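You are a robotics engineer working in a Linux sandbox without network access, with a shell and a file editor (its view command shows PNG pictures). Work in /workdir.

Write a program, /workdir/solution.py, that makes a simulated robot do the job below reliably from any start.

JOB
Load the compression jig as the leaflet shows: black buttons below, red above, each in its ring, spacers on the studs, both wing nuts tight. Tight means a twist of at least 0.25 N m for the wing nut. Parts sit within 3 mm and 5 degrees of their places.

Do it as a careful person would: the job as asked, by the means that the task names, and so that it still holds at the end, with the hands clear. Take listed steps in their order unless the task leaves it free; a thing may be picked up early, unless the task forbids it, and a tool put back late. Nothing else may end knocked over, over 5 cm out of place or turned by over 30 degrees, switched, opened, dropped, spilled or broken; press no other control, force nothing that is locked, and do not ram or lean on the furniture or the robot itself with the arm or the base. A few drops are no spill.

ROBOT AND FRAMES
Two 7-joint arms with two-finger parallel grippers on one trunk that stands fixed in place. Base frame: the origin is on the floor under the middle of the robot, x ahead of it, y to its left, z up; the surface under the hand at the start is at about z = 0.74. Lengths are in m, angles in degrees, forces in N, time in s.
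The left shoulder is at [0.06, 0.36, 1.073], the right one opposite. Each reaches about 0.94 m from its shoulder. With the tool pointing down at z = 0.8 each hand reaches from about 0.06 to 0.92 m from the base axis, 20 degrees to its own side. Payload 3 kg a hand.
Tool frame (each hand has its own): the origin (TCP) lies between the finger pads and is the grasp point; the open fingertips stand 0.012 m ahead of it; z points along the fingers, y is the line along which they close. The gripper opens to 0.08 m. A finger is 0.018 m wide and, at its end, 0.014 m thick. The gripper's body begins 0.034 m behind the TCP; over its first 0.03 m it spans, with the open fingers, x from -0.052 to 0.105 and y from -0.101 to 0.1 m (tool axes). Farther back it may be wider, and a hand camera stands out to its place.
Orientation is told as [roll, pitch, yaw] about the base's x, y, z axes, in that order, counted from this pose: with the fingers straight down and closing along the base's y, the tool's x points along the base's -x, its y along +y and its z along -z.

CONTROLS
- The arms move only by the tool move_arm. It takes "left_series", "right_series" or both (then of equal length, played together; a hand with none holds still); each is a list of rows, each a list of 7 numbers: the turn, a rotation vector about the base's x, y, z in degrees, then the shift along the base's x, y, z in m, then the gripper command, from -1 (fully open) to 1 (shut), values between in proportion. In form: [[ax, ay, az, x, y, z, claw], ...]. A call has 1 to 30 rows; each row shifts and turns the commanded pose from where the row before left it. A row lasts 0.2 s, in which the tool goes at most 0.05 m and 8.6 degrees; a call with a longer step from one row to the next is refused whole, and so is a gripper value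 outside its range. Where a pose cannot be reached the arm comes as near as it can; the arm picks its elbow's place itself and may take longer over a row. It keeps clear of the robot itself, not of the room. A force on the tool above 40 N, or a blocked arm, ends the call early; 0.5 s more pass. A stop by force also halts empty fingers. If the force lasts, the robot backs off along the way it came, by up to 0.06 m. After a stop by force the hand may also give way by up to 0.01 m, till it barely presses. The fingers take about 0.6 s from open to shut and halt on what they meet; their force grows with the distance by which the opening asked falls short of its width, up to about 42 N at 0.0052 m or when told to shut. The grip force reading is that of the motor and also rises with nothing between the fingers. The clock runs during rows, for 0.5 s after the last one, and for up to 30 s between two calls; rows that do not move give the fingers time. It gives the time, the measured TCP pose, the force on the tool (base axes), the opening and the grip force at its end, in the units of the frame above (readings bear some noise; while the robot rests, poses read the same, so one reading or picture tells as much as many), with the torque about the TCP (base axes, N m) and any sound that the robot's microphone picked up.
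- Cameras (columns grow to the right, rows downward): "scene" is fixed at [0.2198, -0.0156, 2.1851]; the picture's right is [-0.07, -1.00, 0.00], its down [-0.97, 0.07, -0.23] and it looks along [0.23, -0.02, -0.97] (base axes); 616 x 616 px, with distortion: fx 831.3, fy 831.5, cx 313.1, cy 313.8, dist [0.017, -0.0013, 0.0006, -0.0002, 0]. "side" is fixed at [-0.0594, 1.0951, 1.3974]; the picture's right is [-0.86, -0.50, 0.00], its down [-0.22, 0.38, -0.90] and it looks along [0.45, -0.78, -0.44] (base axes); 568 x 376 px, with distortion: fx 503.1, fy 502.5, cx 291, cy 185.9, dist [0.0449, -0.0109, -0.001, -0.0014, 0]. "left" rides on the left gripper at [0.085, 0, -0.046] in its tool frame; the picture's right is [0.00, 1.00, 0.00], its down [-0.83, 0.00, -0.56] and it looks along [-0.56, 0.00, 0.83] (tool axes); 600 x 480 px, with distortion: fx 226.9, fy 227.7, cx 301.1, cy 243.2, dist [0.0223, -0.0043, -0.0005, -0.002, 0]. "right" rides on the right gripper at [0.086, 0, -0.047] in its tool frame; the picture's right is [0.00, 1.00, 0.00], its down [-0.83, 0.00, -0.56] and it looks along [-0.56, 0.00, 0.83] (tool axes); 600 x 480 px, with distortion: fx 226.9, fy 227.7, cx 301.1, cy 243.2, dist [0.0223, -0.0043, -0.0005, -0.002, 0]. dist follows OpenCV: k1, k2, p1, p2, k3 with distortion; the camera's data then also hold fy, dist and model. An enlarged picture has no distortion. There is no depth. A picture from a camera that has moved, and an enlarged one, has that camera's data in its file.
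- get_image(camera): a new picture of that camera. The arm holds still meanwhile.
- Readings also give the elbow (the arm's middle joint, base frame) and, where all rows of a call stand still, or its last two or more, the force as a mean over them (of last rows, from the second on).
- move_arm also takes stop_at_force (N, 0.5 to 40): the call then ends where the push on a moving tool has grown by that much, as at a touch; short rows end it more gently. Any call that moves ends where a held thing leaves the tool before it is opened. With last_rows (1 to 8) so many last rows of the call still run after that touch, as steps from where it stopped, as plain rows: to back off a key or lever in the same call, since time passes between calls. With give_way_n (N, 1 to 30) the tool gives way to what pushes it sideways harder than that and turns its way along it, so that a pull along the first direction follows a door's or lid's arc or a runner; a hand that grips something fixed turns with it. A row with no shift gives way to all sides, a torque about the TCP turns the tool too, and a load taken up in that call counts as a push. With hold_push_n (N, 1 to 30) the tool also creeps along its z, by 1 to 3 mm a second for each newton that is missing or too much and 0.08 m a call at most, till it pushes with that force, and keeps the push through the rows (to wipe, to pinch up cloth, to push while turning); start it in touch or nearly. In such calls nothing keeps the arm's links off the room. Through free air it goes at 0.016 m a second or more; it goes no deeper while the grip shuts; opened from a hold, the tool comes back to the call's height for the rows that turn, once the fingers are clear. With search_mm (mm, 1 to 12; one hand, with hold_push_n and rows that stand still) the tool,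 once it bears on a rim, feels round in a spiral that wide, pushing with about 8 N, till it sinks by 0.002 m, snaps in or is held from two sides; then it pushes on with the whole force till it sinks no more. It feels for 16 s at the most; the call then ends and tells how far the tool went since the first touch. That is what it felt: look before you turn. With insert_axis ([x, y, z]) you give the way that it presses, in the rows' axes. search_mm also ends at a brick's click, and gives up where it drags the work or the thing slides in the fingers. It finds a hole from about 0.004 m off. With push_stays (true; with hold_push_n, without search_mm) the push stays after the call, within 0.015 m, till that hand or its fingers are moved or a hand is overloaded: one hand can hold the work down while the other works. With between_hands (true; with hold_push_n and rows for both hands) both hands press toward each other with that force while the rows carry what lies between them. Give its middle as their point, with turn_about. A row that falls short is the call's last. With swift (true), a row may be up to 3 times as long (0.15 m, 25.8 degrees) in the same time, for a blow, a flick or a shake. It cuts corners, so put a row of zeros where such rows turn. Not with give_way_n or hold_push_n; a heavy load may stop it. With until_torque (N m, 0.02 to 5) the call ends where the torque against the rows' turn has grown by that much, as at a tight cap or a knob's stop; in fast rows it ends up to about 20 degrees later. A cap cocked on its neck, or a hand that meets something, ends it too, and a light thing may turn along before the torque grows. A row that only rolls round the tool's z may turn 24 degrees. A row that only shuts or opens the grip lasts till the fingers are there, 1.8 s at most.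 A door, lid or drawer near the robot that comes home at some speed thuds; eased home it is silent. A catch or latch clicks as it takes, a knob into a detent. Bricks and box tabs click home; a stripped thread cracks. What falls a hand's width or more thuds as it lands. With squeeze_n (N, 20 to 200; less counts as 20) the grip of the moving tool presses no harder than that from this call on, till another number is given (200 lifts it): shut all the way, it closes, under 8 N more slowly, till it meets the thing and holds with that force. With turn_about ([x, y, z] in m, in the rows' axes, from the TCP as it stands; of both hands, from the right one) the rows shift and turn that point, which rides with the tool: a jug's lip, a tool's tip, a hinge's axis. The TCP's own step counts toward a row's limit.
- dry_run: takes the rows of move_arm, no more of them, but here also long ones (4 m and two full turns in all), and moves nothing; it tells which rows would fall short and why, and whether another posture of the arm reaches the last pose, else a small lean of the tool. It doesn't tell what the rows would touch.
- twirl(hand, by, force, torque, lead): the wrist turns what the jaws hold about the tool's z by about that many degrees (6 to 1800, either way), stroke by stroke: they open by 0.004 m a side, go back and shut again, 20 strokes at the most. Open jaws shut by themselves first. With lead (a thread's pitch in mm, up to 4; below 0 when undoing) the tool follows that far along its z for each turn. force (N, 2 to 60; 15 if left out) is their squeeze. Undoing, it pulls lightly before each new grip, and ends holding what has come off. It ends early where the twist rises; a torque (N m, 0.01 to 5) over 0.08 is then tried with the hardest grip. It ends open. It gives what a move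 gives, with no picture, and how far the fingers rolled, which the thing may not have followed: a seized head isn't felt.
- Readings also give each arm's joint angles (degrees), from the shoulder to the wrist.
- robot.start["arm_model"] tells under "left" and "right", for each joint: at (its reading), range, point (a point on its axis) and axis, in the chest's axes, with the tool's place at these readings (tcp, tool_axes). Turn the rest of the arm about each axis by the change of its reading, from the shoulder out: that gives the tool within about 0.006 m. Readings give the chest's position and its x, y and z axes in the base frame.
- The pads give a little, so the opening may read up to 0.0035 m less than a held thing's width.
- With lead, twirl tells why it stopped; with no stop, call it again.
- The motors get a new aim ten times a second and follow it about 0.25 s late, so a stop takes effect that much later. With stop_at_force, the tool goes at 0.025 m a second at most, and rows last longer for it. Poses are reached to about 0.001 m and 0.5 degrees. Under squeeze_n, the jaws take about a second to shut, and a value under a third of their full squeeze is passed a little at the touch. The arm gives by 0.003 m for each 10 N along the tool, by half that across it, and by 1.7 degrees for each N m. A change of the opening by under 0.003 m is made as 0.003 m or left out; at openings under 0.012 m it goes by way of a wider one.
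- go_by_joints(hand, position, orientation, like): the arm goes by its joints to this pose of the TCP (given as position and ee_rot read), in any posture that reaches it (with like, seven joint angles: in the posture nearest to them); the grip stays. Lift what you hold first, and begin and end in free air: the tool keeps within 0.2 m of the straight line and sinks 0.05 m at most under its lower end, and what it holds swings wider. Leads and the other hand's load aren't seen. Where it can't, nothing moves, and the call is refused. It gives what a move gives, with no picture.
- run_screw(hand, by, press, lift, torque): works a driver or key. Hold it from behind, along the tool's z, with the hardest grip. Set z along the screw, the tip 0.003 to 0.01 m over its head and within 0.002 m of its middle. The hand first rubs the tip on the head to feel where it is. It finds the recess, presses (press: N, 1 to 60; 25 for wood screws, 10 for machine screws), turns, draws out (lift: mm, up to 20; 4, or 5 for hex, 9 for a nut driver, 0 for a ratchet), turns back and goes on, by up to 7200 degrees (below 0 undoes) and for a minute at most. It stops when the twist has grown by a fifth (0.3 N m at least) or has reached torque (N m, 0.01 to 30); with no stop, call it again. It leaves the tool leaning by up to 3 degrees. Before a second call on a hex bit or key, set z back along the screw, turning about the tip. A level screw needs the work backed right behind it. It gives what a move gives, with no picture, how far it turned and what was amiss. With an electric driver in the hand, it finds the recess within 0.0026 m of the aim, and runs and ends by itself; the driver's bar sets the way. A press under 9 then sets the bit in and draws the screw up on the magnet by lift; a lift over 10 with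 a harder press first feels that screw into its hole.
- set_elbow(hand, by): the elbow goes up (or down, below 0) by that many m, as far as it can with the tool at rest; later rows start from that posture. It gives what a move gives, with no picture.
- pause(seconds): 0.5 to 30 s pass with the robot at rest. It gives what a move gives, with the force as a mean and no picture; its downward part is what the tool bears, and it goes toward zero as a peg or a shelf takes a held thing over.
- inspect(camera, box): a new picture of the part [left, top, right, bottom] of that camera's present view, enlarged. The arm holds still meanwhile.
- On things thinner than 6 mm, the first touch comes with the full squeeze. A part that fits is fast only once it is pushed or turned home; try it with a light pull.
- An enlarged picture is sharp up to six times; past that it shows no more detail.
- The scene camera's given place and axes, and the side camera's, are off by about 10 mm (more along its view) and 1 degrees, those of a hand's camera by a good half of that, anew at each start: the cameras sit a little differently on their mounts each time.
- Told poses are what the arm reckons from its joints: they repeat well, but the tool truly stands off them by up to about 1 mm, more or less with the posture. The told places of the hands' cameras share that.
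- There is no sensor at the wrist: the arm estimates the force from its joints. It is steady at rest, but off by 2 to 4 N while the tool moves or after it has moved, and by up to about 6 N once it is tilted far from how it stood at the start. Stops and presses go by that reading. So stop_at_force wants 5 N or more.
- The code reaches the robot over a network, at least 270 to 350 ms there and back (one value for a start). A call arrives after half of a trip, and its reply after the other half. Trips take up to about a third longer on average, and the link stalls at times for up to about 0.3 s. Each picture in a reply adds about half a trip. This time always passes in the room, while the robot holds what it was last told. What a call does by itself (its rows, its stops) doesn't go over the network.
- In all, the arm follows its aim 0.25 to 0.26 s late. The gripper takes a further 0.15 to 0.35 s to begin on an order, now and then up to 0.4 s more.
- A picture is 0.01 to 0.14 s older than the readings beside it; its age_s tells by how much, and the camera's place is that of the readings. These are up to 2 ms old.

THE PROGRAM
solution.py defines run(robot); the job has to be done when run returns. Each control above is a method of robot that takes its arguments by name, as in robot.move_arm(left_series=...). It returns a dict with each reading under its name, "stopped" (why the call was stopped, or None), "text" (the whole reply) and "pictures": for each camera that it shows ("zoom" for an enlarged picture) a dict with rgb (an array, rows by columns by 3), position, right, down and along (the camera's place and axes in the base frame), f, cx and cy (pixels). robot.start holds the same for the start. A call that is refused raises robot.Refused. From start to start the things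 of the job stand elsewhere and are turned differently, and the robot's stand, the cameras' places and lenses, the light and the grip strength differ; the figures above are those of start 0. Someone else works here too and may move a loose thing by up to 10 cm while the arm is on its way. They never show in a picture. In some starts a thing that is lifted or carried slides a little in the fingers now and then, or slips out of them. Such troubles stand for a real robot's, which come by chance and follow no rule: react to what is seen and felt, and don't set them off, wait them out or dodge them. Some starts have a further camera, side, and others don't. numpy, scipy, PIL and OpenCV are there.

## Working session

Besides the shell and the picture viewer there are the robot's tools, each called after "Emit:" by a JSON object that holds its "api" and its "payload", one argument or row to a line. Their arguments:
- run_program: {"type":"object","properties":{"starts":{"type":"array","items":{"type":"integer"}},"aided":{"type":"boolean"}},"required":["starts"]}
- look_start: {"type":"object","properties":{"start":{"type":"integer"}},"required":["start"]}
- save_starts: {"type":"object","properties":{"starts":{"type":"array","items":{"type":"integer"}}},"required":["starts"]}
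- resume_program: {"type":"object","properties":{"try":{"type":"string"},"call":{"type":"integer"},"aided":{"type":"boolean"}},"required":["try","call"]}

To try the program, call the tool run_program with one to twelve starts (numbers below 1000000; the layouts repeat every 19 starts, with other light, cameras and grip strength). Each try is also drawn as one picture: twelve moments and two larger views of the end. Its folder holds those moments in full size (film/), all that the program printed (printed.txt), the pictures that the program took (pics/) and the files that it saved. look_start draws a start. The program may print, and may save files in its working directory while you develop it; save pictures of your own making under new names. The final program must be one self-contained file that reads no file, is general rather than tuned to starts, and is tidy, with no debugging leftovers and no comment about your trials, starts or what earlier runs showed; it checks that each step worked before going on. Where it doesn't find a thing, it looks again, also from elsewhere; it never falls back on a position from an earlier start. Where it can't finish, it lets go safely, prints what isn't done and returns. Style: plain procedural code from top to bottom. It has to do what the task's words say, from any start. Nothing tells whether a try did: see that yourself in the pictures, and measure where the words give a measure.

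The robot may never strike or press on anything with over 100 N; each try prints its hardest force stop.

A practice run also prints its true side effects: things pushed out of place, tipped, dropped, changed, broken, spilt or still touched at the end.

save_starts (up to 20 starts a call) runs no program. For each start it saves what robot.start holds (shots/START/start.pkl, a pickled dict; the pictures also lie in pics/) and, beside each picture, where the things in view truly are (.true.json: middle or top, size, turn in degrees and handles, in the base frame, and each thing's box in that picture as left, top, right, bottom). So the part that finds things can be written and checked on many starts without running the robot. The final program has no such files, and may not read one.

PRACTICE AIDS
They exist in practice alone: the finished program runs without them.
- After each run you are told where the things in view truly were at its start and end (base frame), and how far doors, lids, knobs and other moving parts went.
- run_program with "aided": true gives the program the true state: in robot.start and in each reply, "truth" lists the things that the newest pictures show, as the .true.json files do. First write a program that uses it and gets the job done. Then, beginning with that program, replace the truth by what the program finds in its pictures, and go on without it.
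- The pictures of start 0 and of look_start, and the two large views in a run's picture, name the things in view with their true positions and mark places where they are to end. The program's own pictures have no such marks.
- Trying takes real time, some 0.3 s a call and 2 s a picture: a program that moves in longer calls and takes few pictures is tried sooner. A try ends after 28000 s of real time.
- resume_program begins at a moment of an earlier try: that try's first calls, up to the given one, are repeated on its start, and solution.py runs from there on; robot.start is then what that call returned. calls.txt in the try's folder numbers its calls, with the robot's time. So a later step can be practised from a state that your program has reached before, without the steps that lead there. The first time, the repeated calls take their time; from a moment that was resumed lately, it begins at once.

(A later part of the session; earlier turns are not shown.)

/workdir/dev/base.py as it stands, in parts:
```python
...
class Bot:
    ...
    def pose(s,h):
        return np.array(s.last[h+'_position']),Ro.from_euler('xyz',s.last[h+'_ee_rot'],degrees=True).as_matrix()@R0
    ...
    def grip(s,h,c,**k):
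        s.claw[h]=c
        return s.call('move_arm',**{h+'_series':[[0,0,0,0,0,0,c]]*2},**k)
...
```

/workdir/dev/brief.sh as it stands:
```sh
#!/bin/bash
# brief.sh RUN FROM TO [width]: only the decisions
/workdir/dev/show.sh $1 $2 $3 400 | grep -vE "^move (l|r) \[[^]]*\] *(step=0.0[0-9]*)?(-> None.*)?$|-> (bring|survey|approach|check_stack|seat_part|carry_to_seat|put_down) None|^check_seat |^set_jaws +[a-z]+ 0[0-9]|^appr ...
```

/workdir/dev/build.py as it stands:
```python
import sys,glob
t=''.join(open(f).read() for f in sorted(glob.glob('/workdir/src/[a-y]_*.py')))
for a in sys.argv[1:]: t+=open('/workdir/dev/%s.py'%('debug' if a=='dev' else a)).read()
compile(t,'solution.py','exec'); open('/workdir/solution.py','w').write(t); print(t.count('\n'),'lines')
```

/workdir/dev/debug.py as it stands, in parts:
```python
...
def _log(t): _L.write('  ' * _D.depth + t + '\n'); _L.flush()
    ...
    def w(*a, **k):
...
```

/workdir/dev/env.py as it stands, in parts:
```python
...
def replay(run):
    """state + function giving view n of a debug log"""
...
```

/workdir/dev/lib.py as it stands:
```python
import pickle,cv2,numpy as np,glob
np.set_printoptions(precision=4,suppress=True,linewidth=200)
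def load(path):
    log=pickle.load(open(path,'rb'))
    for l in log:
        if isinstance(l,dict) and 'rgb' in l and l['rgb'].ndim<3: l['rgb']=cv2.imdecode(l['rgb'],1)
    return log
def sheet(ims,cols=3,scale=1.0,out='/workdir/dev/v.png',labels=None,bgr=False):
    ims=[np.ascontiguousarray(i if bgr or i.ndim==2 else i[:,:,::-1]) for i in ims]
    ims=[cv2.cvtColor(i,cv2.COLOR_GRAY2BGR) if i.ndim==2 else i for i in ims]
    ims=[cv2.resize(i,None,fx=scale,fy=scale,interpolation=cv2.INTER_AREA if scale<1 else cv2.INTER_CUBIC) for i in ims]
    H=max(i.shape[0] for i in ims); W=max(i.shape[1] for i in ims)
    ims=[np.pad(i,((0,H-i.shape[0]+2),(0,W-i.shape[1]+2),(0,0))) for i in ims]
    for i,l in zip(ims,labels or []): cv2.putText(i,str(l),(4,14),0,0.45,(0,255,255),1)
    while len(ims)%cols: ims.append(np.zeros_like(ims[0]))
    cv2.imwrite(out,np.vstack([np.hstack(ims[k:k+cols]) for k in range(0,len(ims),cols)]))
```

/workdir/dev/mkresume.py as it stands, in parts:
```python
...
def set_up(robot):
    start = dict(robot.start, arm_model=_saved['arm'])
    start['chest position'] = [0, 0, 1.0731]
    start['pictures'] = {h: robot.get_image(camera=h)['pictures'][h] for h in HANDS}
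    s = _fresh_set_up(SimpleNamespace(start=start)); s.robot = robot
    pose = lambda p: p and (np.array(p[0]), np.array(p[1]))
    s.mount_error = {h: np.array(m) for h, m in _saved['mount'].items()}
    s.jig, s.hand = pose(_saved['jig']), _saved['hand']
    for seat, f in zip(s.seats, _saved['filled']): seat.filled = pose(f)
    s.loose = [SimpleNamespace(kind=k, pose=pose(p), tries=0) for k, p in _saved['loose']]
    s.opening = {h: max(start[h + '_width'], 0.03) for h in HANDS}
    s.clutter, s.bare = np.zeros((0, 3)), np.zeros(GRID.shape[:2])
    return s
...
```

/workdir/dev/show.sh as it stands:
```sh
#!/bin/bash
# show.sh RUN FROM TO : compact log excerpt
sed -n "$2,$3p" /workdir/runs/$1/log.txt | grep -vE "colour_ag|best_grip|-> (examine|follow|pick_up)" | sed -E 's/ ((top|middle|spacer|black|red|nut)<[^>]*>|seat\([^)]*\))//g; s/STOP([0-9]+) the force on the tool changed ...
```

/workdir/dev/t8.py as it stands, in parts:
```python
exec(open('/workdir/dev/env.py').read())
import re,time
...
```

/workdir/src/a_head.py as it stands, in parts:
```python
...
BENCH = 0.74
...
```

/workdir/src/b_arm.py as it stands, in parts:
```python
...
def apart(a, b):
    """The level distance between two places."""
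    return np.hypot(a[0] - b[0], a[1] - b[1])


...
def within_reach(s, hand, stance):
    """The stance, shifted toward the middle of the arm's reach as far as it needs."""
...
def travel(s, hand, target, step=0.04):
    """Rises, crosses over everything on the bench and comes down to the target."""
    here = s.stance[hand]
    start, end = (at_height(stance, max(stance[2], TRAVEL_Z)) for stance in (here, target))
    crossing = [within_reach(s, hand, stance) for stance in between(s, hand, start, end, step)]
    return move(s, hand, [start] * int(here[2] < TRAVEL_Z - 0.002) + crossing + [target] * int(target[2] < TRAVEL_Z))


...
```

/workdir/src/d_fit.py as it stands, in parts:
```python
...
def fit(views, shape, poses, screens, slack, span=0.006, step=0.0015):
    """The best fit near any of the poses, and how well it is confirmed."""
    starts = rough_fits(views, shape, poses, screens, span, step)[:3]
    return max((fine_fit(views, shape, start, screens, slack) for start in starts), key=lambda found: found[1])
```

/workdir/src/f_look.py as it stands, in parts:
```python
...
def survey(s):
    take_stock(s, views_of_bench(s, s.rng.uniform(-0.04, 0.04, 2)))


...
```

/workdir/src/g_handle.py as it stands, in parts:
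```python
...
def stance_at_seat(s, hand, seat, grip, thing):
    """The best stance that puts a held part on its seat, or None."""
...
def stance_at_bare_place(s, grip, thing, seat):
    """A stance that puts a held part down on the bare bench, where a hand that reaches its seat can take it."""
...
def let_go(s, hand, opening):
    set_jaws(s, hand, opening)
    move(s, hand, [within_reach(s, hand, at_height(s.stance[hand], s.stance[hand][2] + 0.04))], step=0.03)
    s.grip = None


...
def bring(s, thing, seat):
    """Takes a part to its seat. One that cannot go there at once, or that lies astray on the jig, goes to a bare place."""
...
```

```bash
cd /workdir && sed -i 's/SimpleNamespace(kind=k, pose=pose(p), tries=0)/loose_part(k, pose(p))/' dev/mkresume.py && dev/brief.sh 031_start2 534 640 150 | head -30; cat > dev/t9.py <<'EOF'
exec(open('/workdir/dev/env.py').read())
s,L,view=replay('031_start2')
out=[]
for n in range(64,72):
    t=[t for t in L[n]['truth'] if t['name'].startswith('middle')]
    print(n,L[n]['call'],t and (t[0]['centre'],t[0]['tilt']))
    out.append(cv2.resize(view(n).rgb.astype('u1'),(360,288)))
cv2.imwrite('/tmp/a.png',np.vstack([np.hstack(out[:4]),np.hstack(out[4:])])[...,::-1])
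print([ (t['tilt'],t['centre']) for t in L[-1]['truth'] if t['name'].startswith('middle')])
EOF
python3 dev/t9.py
```

```text
INJECT middle @173 [598.9 24 826.8|0.2 -0.3 -1.1]
move l [598.9 24 827.1|0.3 -0.2 -1.0] -> injected off 0 0 0.3|0.1 at [598.9 24 826.8|0.2 -0.3 -1.1] w0 F[-0.8, 0.7, 1.9] M0.33
-> lower_onto_seat False
stock middle(603 116) top(798 201) red(532 -378) red(590 -84) red(622 176) spacer(658 340) spacer(740 394) nut(734 -122) nut(840 -222)
check_stack   @189
fit (v64) spacer -> (<666.9 23.5 758|0 0 178.5> 0.84) T [-0.1  1.5 -0.3] tilt 0 yaw 150.0
fit (v64) spacer -> (<533.7 27 758|0 0 178.5> 0.684) T [ 0.7  1.  -0.3] tilt 0 yaw 66.0
fit (v64) black -> (<600.5 24.8 758|0 0 178.5> 0.889) T [0.5 0.8 0.2] tilt 0 yaw -146.0
fit (v64) black -> (<635.4 23.9 758|0 0 178.5> 0.888) T [0.4 0.9 0.2] tilt 0 yaw -126.0
fit (v64) black -> (<566 25.8 758|0 0 178.5> 0.864) T [0.  0.8 0.2] tilt 180 yaw 114.0
bring   @191
fit (v65) middle -> (<605 117.4 739.9|0 0 174.8> 0.834) T [-0.   1.4 -0.1] tilt 180 yaw -5.0
-> approach grip(l hold <0 0 14.1|180 0 180>)
move l [605 117.4 754|0 0 -5.2] -> None off 0.3 0.2 0.3|0.2 at [604.7 117.2 753.7|0 0.2 -5.1] w60.1 F[-0.3, 0, 2.1] M-0.11
set_jaws  left 0 -> 0479 at [604.7 117 754|0.3 0.2 -5.1] w47.9 F[-0.5, 0.2, 3.3] M0.02
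fit (v66) middle -> (<603.2 101.3 840.9|-0.5 0.1 -1.8> 0.955) T [ 0.2  1.4 -0.1] tilt 180 yaw -2.0
fit (v66) middle -> (<604.8 100.7 841.2|-3 -4.2 -1.8> 0.435) T [1.5 0.9 0.2] tilt 180 yaw -2.0
-> carry_to_seat [599.4 23.2 784.5|0.5 -0.1 -1.1]
move l [599.4 23.2 784|0.5 -0.1 -1.1] -> None off -0.4 -0.1 -0.8|0.1 at [599.8 23.3 784.8|0.5 -0.2 -1.1] w47.9 F[-1.0, 0.3, -0.8] M0.13
-> lower_onto_seat True
check_stack   @203
fit (v68) middle -> (<600.7 24.4 770.6|0 0 178.8> 0.957) T [0.7 1.4 0.6] tilt 180 yaw -1.0
bring   @205
fit (v69) spacer -> (<659.1 341.2 740|0 0 0> 0.747) T [ 0.1  1.2 -0.3] tilt 0 yaw 154.0
-> approach grip(l hold <0 0 14|180 0 180>)
64 191 ([0.605, 0.116, 0.744], 180)
65 193 ([0.605, 0.116, 0.744], 180)
66 198 ([0.603, 0.1, 0.845], 180)
67 199 ([0.603, 0.1, 0.845], 180)
68 205 ([0.6, 0.023, 0.774], 180)
69 207 ([0.6, 0.023, 0.774], 180)
70 214 ([0.6, 0.023, 0.774], 180)
71 216 ([0.6, 0.023, 0.774], 180)
[(180, [0.6, 0.023, 0.774])]
```

View /tmp/a.png

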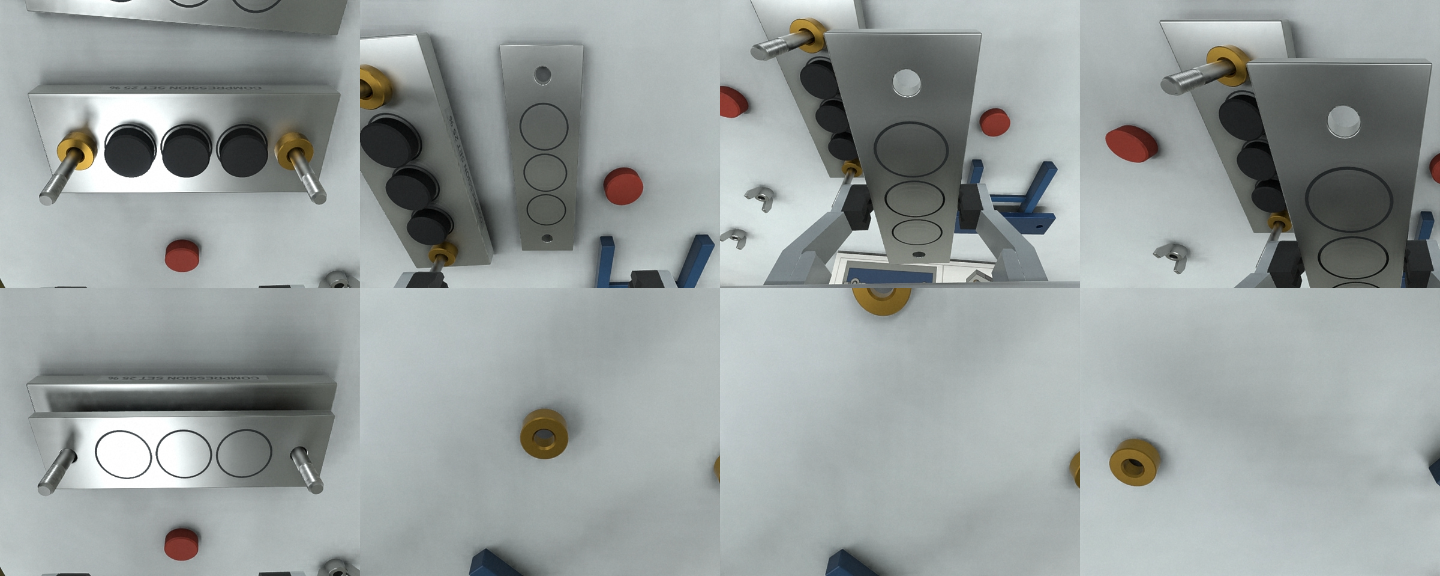

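```bash
cd /workdir && cat > dev/exp4.py <<'EOF'

# ======== dev-only: practise righting nuts
_rng = np.random.default_rng()
def seat_part(s, thing, seat, grip):
    if stance_at_seat(s, grip.hand, seat, grip, thing) is None: return False
    _log('UPRIGHT @%d' % _D.calls)
    st = stance_at_bare_place(s, grip, thing, seat); st[2] = BENCH + _rng.uniform(0.05, 0.08); st[4] = _rng.uniform(20, 45)
    travel(s, grip.hand, within_reach(s, grip.hand, st)); let_go(s, grip.hand, 0.03); s.dropped.add('nut'); survey(s)
    return True
def load_jig(s):
    seat = s.seats[-1]; place = None
    while _D.calls < 520:
        nuts = [t for t in s.loose if t.kind == 'nut']
        if not nuts: survey(s); continue
        if place is None: place = max(nuts, key=lambda t: t.pose[0][0]).pose[0]
        bring(s, max(nuts, key=lambda t: apart(t.pose[0], place)), seat)
def tighten(s): pass
def _evaluate(robot): pass
EOF
python3 dev/build.py dev exp4
```

```text
1637 lines
```

Emit:
{"api": "run_program", "payload": {
  "starts": [3,4,10,11],
  "aided": true
}}

```text
start 3: the program ran to its end; ended at 1266 s after 524 calls; force stops 0; side effects: cs nut1 on the floor; picture: runs/032_start3/film.png
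truly, at the start (base frame, m): compression jig middle [0.505, -0.008, 0.776], turned 10.0 degrees; spacer ring middle [0.688, 0.057, 0.745], turned 95.0 degrees; spacer ring middle [0.652, 0.431, 0.745], turned -94.0 degrees; rubber button middle [0.485, 0.087, 0.746], turned -164.0 degrees; rubber button middle [0.538, -0.341, 0.746], turned 172.0 degrees; rubber button middle [0.376, -0.159, 0.746], turned -152.0 degrees; middle plate middle [0.548, 0.183, 0.758], turned -89.0 degrees; spacer ring middle [0.396, 0.386, 0.745], turned -49.0 degrees; spacer ring middle [0.492, 0.349, 0.745], turned -35.0 degrees; rubber button middle [0.607, -0.163, 0.746], turned -5.0 degrees; rubber button middle [0.602, -0.385, 0.746], turned -102.0 degrees; rubber button middle [0.519, -0.487, 0.746], turned 159.0 degrees; top plate middle [0.628, 0.185, 0.758], turned -89.0 degrees; wing nut middle [0.671, -0.176, 0.75], turned 0.0 degrees; wing nut middle [0.496, -0.171, 0.75], turned -128.0 degrees; plate rest middle [0.588, 0.184, 0.747], turned -89.0 degrees
truly, at the end (base frame, m): compression jig middle [0.505, -0.008, 0.776], turned 10.0 degrees; spacer ring middle [0.688, 0.057, 0.745], turned 95.0 degrees; spacer ring middle [0.652, 0.431, 0.745], turned -94.0 degrees; rubber button middle [0.485, 0.087, 0.746], turned -164.0 degrees; rubber button middle [0.538, -0.341, 0.746], turned 172.0 degrees; rubber button middle [0.376, -0.159, 0.746], turned -152.0 degrees; middle plate middle [0.548, 0.183, 0.758], turned -89.0 degrees; spacer ring middle [0.396, 0.386, 0.745], turned -49.0 degrees; spacer ring middle [0.492, 0.349, 0.745], turned -35.0 degrees; rubber button middle [0.607, -0.163, 0.746], turned -5.0 degrees; rubber button middle [0.602, -0.385,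 0.746], turned -102.0 degrees; rubber button middle [0.519, -0.487, 0.746], turned 159.0 degrees; top plate middle [0.628, 0.185, 0.758], turned -89.0 degrees; wing nut middle [0.671, -0.176, 0.75], turned 0.0 degrees; wing nut middle [0.154, -0.49, 0.009], turned 133.0 degrees; leaflet middle [0.88, -0.162, 0.873], turned -99.0 degrees
The jig is loaded and both wing nuts are tight.

start 4: the program ran to its end; ended at 1432 s after 531 calls; force stops 4, the hardest at 40 N; side effects: none; picture: runs/032_start4/film.png
truly, at the start (base frame, m): compression jig middle [0.518, 0.0, 0.776], turned -90.0 degrees; spacer ring middle [0.603, 0.417, 0.745], turned -44.0 degrees; spacer ring middle [0.65, 0.332, 0.745], turned 156.0 degrees; rubber button middle [0.588, -0.215, 0.746], turned -1.0 degrees; rubber button middle [0.397, -0.364, 0.746], turned -14.0 degrees; rubber button middle [0.658, 0.011, 0.746], turned -37.0 degrees; middle plate middle [0.466, 0.279, 0.758], turned -114.0 degrees; spacer ring middle [0.653, 0.404, 0.745], turned -12.0 degrees; spacer ring middle [0.411, 0.027, 0.745], turned 107.0 degrees; rubber button middle [0.45, -0.104, 0.746], turned -104.0 degrees; rubber button middle [0.584, -0.378, 0.746], turned -173.0 degrees; rubber button middle [0.404, -0.299, 0.746], turned 51.0 degrees; top plate middle [0.539, 0.247, 0.758], turned -114.0 degrees; wing nut middle [0.628, -0.271, 0.75], turned -62.0 degrees; wing nut middle [0.385, -0.048, 0.75], turned 88.0 degrees; plate rest middle [0.502, 0.263, 0.747], turned -114.0 degrees
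truly, at the end (base frame, m): compression jig middle [0.518, 0.0, 0.776], turned -90.0 degrees; spacer ring middle [0.603, 0.417, 0.745], turned -44.0 degrees; spacer ring middle [0.65, 0.332, 0.745], turned 156.0 degrees; rubber button middle [0.588, -0.215, 0.746], turned -1.0 degrees; rubber button middle [0.397, -0.364, 0.746], turned -14.0 degrees; rubber button middle [0.658, 0.011, 0.746], turned -37.0 degrees; middle plate middle [0.466, 0.279, 0.758], turned -114.0 degrees; spacer ring middle [0.653, 0.404, 0.745], turned -12.0 degrees; spacer ring middle [0.411, 0.027, 0.745], turned 107.0 degrees; rubber button middle [0.45, -0.104, 0.746], turned -104.0 degrees; rubber button middle [0.584, -0.378, 0.746], turned -173.0 degrees; rubber button middle [0.404, -0.299, 0.746], turned 51.0 degrees; top plate middle [0.539, 0.247, 0.758], turned -114.0 degrees; wing nut middle [0.628, -0.271, 0.75], turned -62.0 degrees; wing nut middle [0.326, -0.021, 0.75], turned 100.0 degrees
The jig is loaded and both wing nuts are tight.

start 10: the program ran to its end; ended at 1541 s after 543 calls; force stops 1, the hardest at 40 N; side effects: none; picture: runs/032_start10/film.png
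truly, at the start (base frame, m): compression jig middle [0.531, 0.015, 0.776], turned 8.0 degrees; spacer ring middle [0.378, 0.131, 0.745], turned -169.0 degrees; spacer ring middle [0.656, 0.479, 0.745], turned 71.0 degrees; rubber button middle [0.702, -0.332, 0.746], turned -48.0 degrees; rubber button middle [0.42, -0.177, 0.746], turned -47.0 degrees; rubber button middle [0.552, -0.13, 0.746], turned 168.0 degrees; middle plate middle [0.543, 0.189, 0.758], turned -81.0 degrees; spacer ring middle [0.488, 0.544, 0.745], turned 165.0 degrees; spacer ring middle [0.576, 0.361, 0.745], turned -11.0 degrees; rubber button middle [0.763, 0.226, 0.746], turned 71.0 degrees; rubber button middle [0.614, -0.256, 0.746], turned -51.0 degrees; rubber button middle [0.636, -0.091, 0.746], turned 68.0 degrees; top plate middle [0.622, 0.202, 0.758], turned -81.0 degrees; wing nut middle [0.734, -0.106, 0.75], turned 81.0 degrees; wing nut middle [0.639, -0.335, 0.75], turned -98.0 degrees; plate rest middle [0.582, 0.196, 0.747], turned -81.0 degrees
truly, at the end (base frame, m): compression jig middle [0.545, 0.016, 0.776], turned 8.0 degrees; spacer ring middle [0.378, 0.131, 0.745], turned -169.0 degrees; spacer ring middle [0.656, 0.479, 0.745], turned 71.0 degrees; rubber button middle [0.702, -0.332, 0.746], turned -48.0 degrees; rubber button middle [0.42, -0.177, 0.746], turned -47.0 degrees; rubber button middle [0.552, -0.13, 0.746], turned 168.0 degrees; middle plate middle [0.543, 0.189, 0.758], turned -81.0 degrees; spacer ring middle [0.488, 0.544, 0.745], turned 165.0 degrees; spacer ring middle [0.576, 0.361, 0.745], turned -11.0 degrees; rubber button middle [0.763, 0.226, 0.746], turned 71.0 degrees; rubber button middle [0.614, -0.256, 0.746], turned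 -51.0 degrees; rubber button middle [0.636, -0.091, 0.746], turned 68.0 degrees; top plate middle [0.622, 0.202, 0.758], turned -81.0 degrees; wing nut middle [0.734, -0.106, 0.75], turned 81.0 degrees; wing nut middle [0.485, -0.31, 0.75], turned 64.0 degrees
The jig is loaded and both wing nuts are tight.

start 11: the program ran to its end; ended at 1467 s after 531 calls; force stops 1, the hardest at 40 N; side effects: none; picture: runs/032_start11/film.png
truly, at the start (base frame, m): compression jig middle [0.543, -0.199, 0.776], turned 57.0 degrees; spacer ring middle [0.678, -0.056, 0.745], turned 46.0 degrees; spacer ring middle [0.511, 0.314, 0.745], turned -89.0 degrees; rubber button middle [0.501, 0.037, 0.746], turned -156.0 degrees; rubber button middle [0.671, -0.275, 0.746], turned 56.0 degrees; rubber button middle [0.564, -0.348, 0.746], turned 103.0 degrees; middle plate middle [0.623, 0.088, 0.758], turned -71.0 degrees; spacer ring middle [0.45, 0.155, 0.745], turned 177.0 degrees; spacer ring middle [0.71, 0.269, 0.745], turned 165.0 degrees; rubber button middle [0.731, -0.21, 0.746], turned 155.0 degrees; rubber button middle [0.703, -0.116, 0.746], turned 146.0 degrees; rubber button middle [0.616, -0.412, 0.746], turned -168.0 degrees; top plate middle [0.699, 0.114, 0.758], turned -71.0 degrees; wing nut middle [0.652, -0.214, 0.75], turned 120.0 degrees; wing nut middle [0.658, -0.321, 0.75], turned -3.0 degrees; plate rest middle [0.661, 0.101, 0.747], turned -71.0 degrees
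truly, at the end (base frame, m): compression jig middle [0.543, -0.199, 0.776], turned 57.0 degrees; spacer ring middle [0.678, -0.056, 0.745], turned 46.0 degrees; spacer ring middle [0.511, 0.314, 0.745], turned -89.0 degrees; rubber button middle [0.501, 0.037, 0.746], turned -156.0 degrees; rubber button middle [0.671, -0.275, 0.746], turned 56.0 degrees; rubber button middle [0.564, -0.348, 0.746], turned 103.0 degrees; middle plate middle [0.623, 0.088, 0.758], turned -71.0 degrees; spacer ring middle [0.45, 0.155, 0.745], turned 177.0 degrees; spacer ring middle [0.71, 0.269, 0.745], turned 165.0 degrees; rubber button middle [0.734, -0.209, 0.746], turned 156.0 degrees; rubber button middle [0.703, -0.116, 0.746], turned 146.0 degrees; rubber button middle [0.616, -0.412, 0.746], turned -168.0 degrees; top plate middle [0.699, 0.114, 0.758], turned -71.0 degrees; wing nut middle [0.695, -0.224, 0.748], turned -67.0 degrees; wing nut middle [0.658, -0.321, 0.75], turned -3.0 degrees
The jig is loaded and both wing nuts are tight.
```

```bash
cd /workdir && cat > dev/nutstat.py <<'EOF'
import sys,re,glob
for d in sorted(glob.glob('/workdir/runs/%s_start*'%sys.argv[1])):
    T=open(d+'/log.txt').read(); print(d.split('_')[-1])
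    for b in re.split(r'^bring ',T,flags=re.M)[1:]:
        call=re.search(r'@(\d+)',b)[1]
        f=re.findall(r'fit \([^)]*\) nut -> \(<[^|]*\|([^>]*)> (\S+)\) vs truth \[([^\]]*)\] tilt (\S+)',b.split('-> examine')[0])
        if not f: continue
        f=f[-1]; g=re.search(r'-> approach grip\(\w+ \[[^|]*\|(\S+) (\S+)',b); w=re.search(r'set_jaws  \w+ 0 -> (\S+) at \[\S+ \S+ ([^|]*)',b)
        ev=' '.join(x for x,p in (('exF','examine False'),('DRAG','drag_free'),('pickF','pick_up False'),('put','put_down True'),('putF','put_down False'),('UP','UPRIGHT'),('40N','passed its limit'),('slip','left the tool'),('blocked','blocked')) if p in b)
        if f[3]=='0' and ev=='UP': print('  ^',end=''); continue
        print('\n @%s T%s fit[%s] q%s err%.1f'%(call,f[3],' '.join('%.0f'%float(x) for x in f[0].split()[:2]),f[1][:4],max(abs(float(x)) for x in f[2].split())),g and 'tilt '+g[2].split('.')[0] or '',w and 'w%.1f z%s'%(float(w[1])*1e3,w[2]) or '',ev,end='')
    print()
EOF
python3 dev/nutstat.py 032
```

```text
start10

 @31 T0 fit[-0 -0] q0.85 err0.6 tilt 0 w0.0 z753.8 pickF
 @38 T0 fit[90 -23] q0.12 err77.8   exF  ^
 @77 T0 fit[47 2] q0.55 err253.6 tilt 38 w7.8 z784.4 pickF
 @89 T0 fit[90 24] q0.55 err227.1  w0.0 z770.4 DRAG 40N
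 @114 T0 fit[120 1] q0.77 err199.1   exF
 @132 T0 fit[120 -7] q0.51 err224.2   exF
 @150 T0 fit[114 0] q0.73 err199.0   exF
 @168 T0 fit[118 1] q0.71 err233.0   exF
 @186 T0 fit[38 3] q0.34 err238.2   exF
 @204 T0 fit[112 -2] q0.60 err183.7   DRAG
 @209 T0 fit[116 4] q0.78 err199.9   exF
 @228 T0 fit[128 2] q0.74 err203.2   exF
 @246 T0 fit[121 3] q0.65 err221.9   DRAG
 @250 T0 fit[115 1] q0.68 err203.9   exF
 @268 T0 fit[121 -4] q0.65 err236.0   exF
 @286 T0 fit[115 -2] q0.66 err137.8   exF
 @304 T0 fit[120 -4] q0.65 err151.4  w0.0 z769.7 DRAG
 @328 T0 fit[116 -1] q0.81 err262.8   exF
 @346 T0 fit[120 0] q0.55 err183.5  w0.0 z770.4 DRAG
 @370 T0 fit[82 25] q0.46 err136.4   exF
 @388 T0 fit[118 -1] q0.60 err183.5  w0.0 z770.2 DRAG
 @414 T0 fit[122 -0] q0.66 err174.8   exF
 @432 T0 fit[115 -3] q0.58 err153.8  w0.0 z770.5 DRAG
 @456 T0 fit[116 2] q0.75 err262.0  w0.0 z762.6 DRAG
 @482 T0 fit[123 -3] q0.67 err167.3   exF
 @500 T0 fit[122 0] q0.66 err214.3   exF
 @518 T0 fit[114 -3] q0.55 err153.7  w0.0 z770.2 DRAG
start11
  ^
 @52 T0 fit[123 -2] q0.51 err128.8   exF
 @70 T125 fit[116 -3] q0.43 err149.5   exF
 @88 T125 fit[122 0] q0.69 err153.0   exF
 @106 T125 fit[123 -5] q0.61 err160.0   exF
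 @124 T125 fit[130 5] q0.76 err144.9   exF
 @142 T0 fit[122 -1] q0.73 err128.6   exF
 @160 T125 fit[130 -4] q0.76 err141.5   exF
 @178 T125 fit[115 3] q0.75 err123.7   exF
 @196 T125 fit[115 -1] q0.73 err114.7   exF
 @214 T125 fit[117 -2] q0.72 err144.7   exF
 @232 T125 fit[122 0] q0.60 err150.0   exF
 @250 T0 fit[115 3] q0.45 err174.3   exF
 @268 T125 fit[115 -1] q0.69 err133.2   exF
 @286 T125 fit[111 1] q0.55 err125.4  w0.0 z765.9 DRAG
 @312 T125 fit[111 4] q0.62 err123.3  w0.0 z771.1 DRAG 40N
 @336 T125 fit[113 0] q0.49 err125.3   exF
 @354 T125 fit[122 4] q0.54 err147.2   exF
 @372 T0 fit[91 -21] q0.48 err143.9   exF
 @390 T125 fit[123 -2] q0.73 err148.9   exF
 @408 T125 fit[120 4] q0.57 err128.3  w0.0 z771.1 DRAG
 @432 T0 fit[124 0] q0.70 err125.3   exF
 @450 T125 fit[123 2] q0.73 err145.0   exF
 @468 T125 fit[123 5] q0.76 err163.8   exF
 @486 T0 fit[122 -3] q0.56 err127.8  w0.0 z770.3 DRAG
 @512 T125 fit[123 -5] q0.73 err168.5   exF
start3
  ^
 @52 T0 fit[123 2] q0.58 err169.9   DRAG
 @57 T0 fit[121 1] q0.60 err185.0   exF
 @74 T0 fit[122 5] q0.52 err169.4   exF
 @92 T0 fit[122 4] q0.49 err194.4   exF
 @110 T0 fit[115 0] q0.48 err193.0   exF
 @128 T0 fit[121 5] q0.49 err192.3   exF
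 @146 T0 fit[120 -2] q0.52 err169.5   exF
 @164 T0 fit[121 4] q0.48 err240.9   exF
 @182 T0 fit[82 -23] q0.39 err216.5   exF
 @200 T0 fit[111 -0] q0.53 err168.2   exF
 @218 T0 fit[127 -4] q0.49 err202.0   exF
 @236 T0 fit[121 -0] q0.74 err192.1   exF
 @254 T0 fit[123 0] q0.71 err163.8   exF
 @272 T0 fit[123 2] q0.76 err157.3   exF
 @290 T180 fit[-180 -0] q0.86 err0.4 tilt -20 w17.3 z755.3 putF
 @314 T0 fit[173 4] q0.48 err190.1   exF
 @332 T0 fit[-180 1] q0.73 err168.1   
 @337 T0 fit[97 20] q0.44 err186.9   exF
 @356 T0 fit[115 2] q0.70 err195.9  w0.0 z878.7 DRAG
 @378 T0 fit[180 4] q0.47 err234.1   exF
 @396 T0 fit[-179 -4] q0.50 err234.5   exF
 @414 T0 fit[117 2] q0.64 err206.8   exF
 @432 T0 fit[90 15] q0.37 err237.6   exF
 @450 T0 fit[-179 -3] q0.34 err235.3   exF
 @468 T0 fit[90 22] q0.49 err224.5   exF
 @486 T0 fit[122 2] q0.67 err177.6   exF
 @504 T0 fit[90 23] q0.43 err235.9   exF
start4
  ^
 @52 T0 fit[114 1] q0.66 err197.0   exF
 @70 T0 fit[117 -0] q0.76 err173.4   exF
 @88 T0 fit[115 3] q0.58 err193.6  w0.0 z770.8 DRAG
 @114 T0 fit[120 6] q0.60 err192.9  w0.0 z770.7 DRAG 40N
 @138 T0 fit[113 -0] q0.59 err192.5  w0.0 z770.2 DRAG
 @162 T0 fit[120 -7] q0.57 err195.0  w0.0 z770.3 DRAG 40N
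 @188 T0 fit[119 -3] q0.7 err197.5   DRAG
 @192 T0 fit[116 -3] q0.60 err196.0  w0.0 z770.2 DRAG 40N
 @216 T0 fit[115 3] q0.54 err193.3   exF
 @234 T0 fit[119 -4] q0.55 err195.7  w0.0 z773.2 DRAG
 @260 T0 fit[114 0] q0.61 err195.6  w0.0 z770.4 DRAG
 @284 T0 fit[115 6] q0.52 err194.9   exF
 @302 T0 fit[89 25] q0.37 err178.5   exF
 @320 T0 fit[113 -1] q0.57 err191.6  w0.0 z770.4 DRAG
 @346 T0 fit[100 -23] q0.59 err189.4  w0.0 z770.5 DRAG
 @370 T0 fit[118 3] q0.60 err191.8  w0.0 z770.3 DRAG 40N
 @394 T0 fit[119 -1] q0.56 err193.1  w0.0 z770.4 DRAG
 @420 T0 fit[114 2] q0.59 err195.7  w0.0 z770.2 DRAG
 @444 T0 fit[116 -0] q0.50 err191.1   exF
 @462 T0 fit[119 1] q0.55 err193.4  w0.0 z770.6 DRAG
 @488 T0 fit[113 5] q0.60 err192.3  w0.0 z770.4 DRAG
 @512 T0 fit[112 4] q0.53 err191.3   exF
```

```bash
cd /workdir; ls; ls src dev; wc -l src/*; cat dev/build.py
```

```text
dev
pics
runs
shots
solution.py
src
src_bak_ctx5
src_bak_ctx6
src_bak_ctx7
start0
dev:
b_arm_old.py
base.py
brief.sh
btn.py
build.py
cal1.py
cams.py
debug.py
e1.py
e2.py
e3.py
e4.py
e5.py
e6.py
e7.py
ed.py
env.py
exp1.py
exp2.py
exp3.py
exp4.py
g1.py
helix.py
inject.py
left_all.png
lib.py
mkresume.py
mont.py
mont2.py
mounts.pkl
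nutfit.py
nutfit2.py
nutlog.py
nutstat.py
nuttruth.py
nutz.py
overview.py
overview.txt
place.py
probe.py
resume.py
right_all.png
s1.py
scene_0.png
scene_12.png
scene_18.png
scene_6.png
sheet.py
show.sh
summ.py
t1.py
t2.py
t3.py
t4.py
t5.py
t6.py
t7.py
t8.py
t9.py
trace.py
v.png
v1.png
v2.png
views1.pkl
vis.py
x1.py

src:
a_head.py
b_arm.py
c_shapes.py
d_fit.py
e_find.py
f_look.py
g_handle.py
h_nuts.py
i_run.py
   22 src/a_head.py
  151 src/b_arm.py
  142 src/c_shapes.py
  178 src/d_fit.py
  137 src/e_find.py
  314 src/f_look.py
  369 src/g_handle.py
  136 src/h_nuts.py
   71 src/i_run.py
 1520 total
import sys,glob
t=''.join(open(f).read() for f in sorted(glob.glob('/workdir/src/[a-y]_*.py')))
for a in sys.argv[1:]: t+=open('/workdir/dev/%s.py'%('debug' if a=='dev' else a)).read()
compile(t,'solution.py','exec'); open('/workdir/solution.py','w').write(t); print(t.count('\n'),'lines')
```

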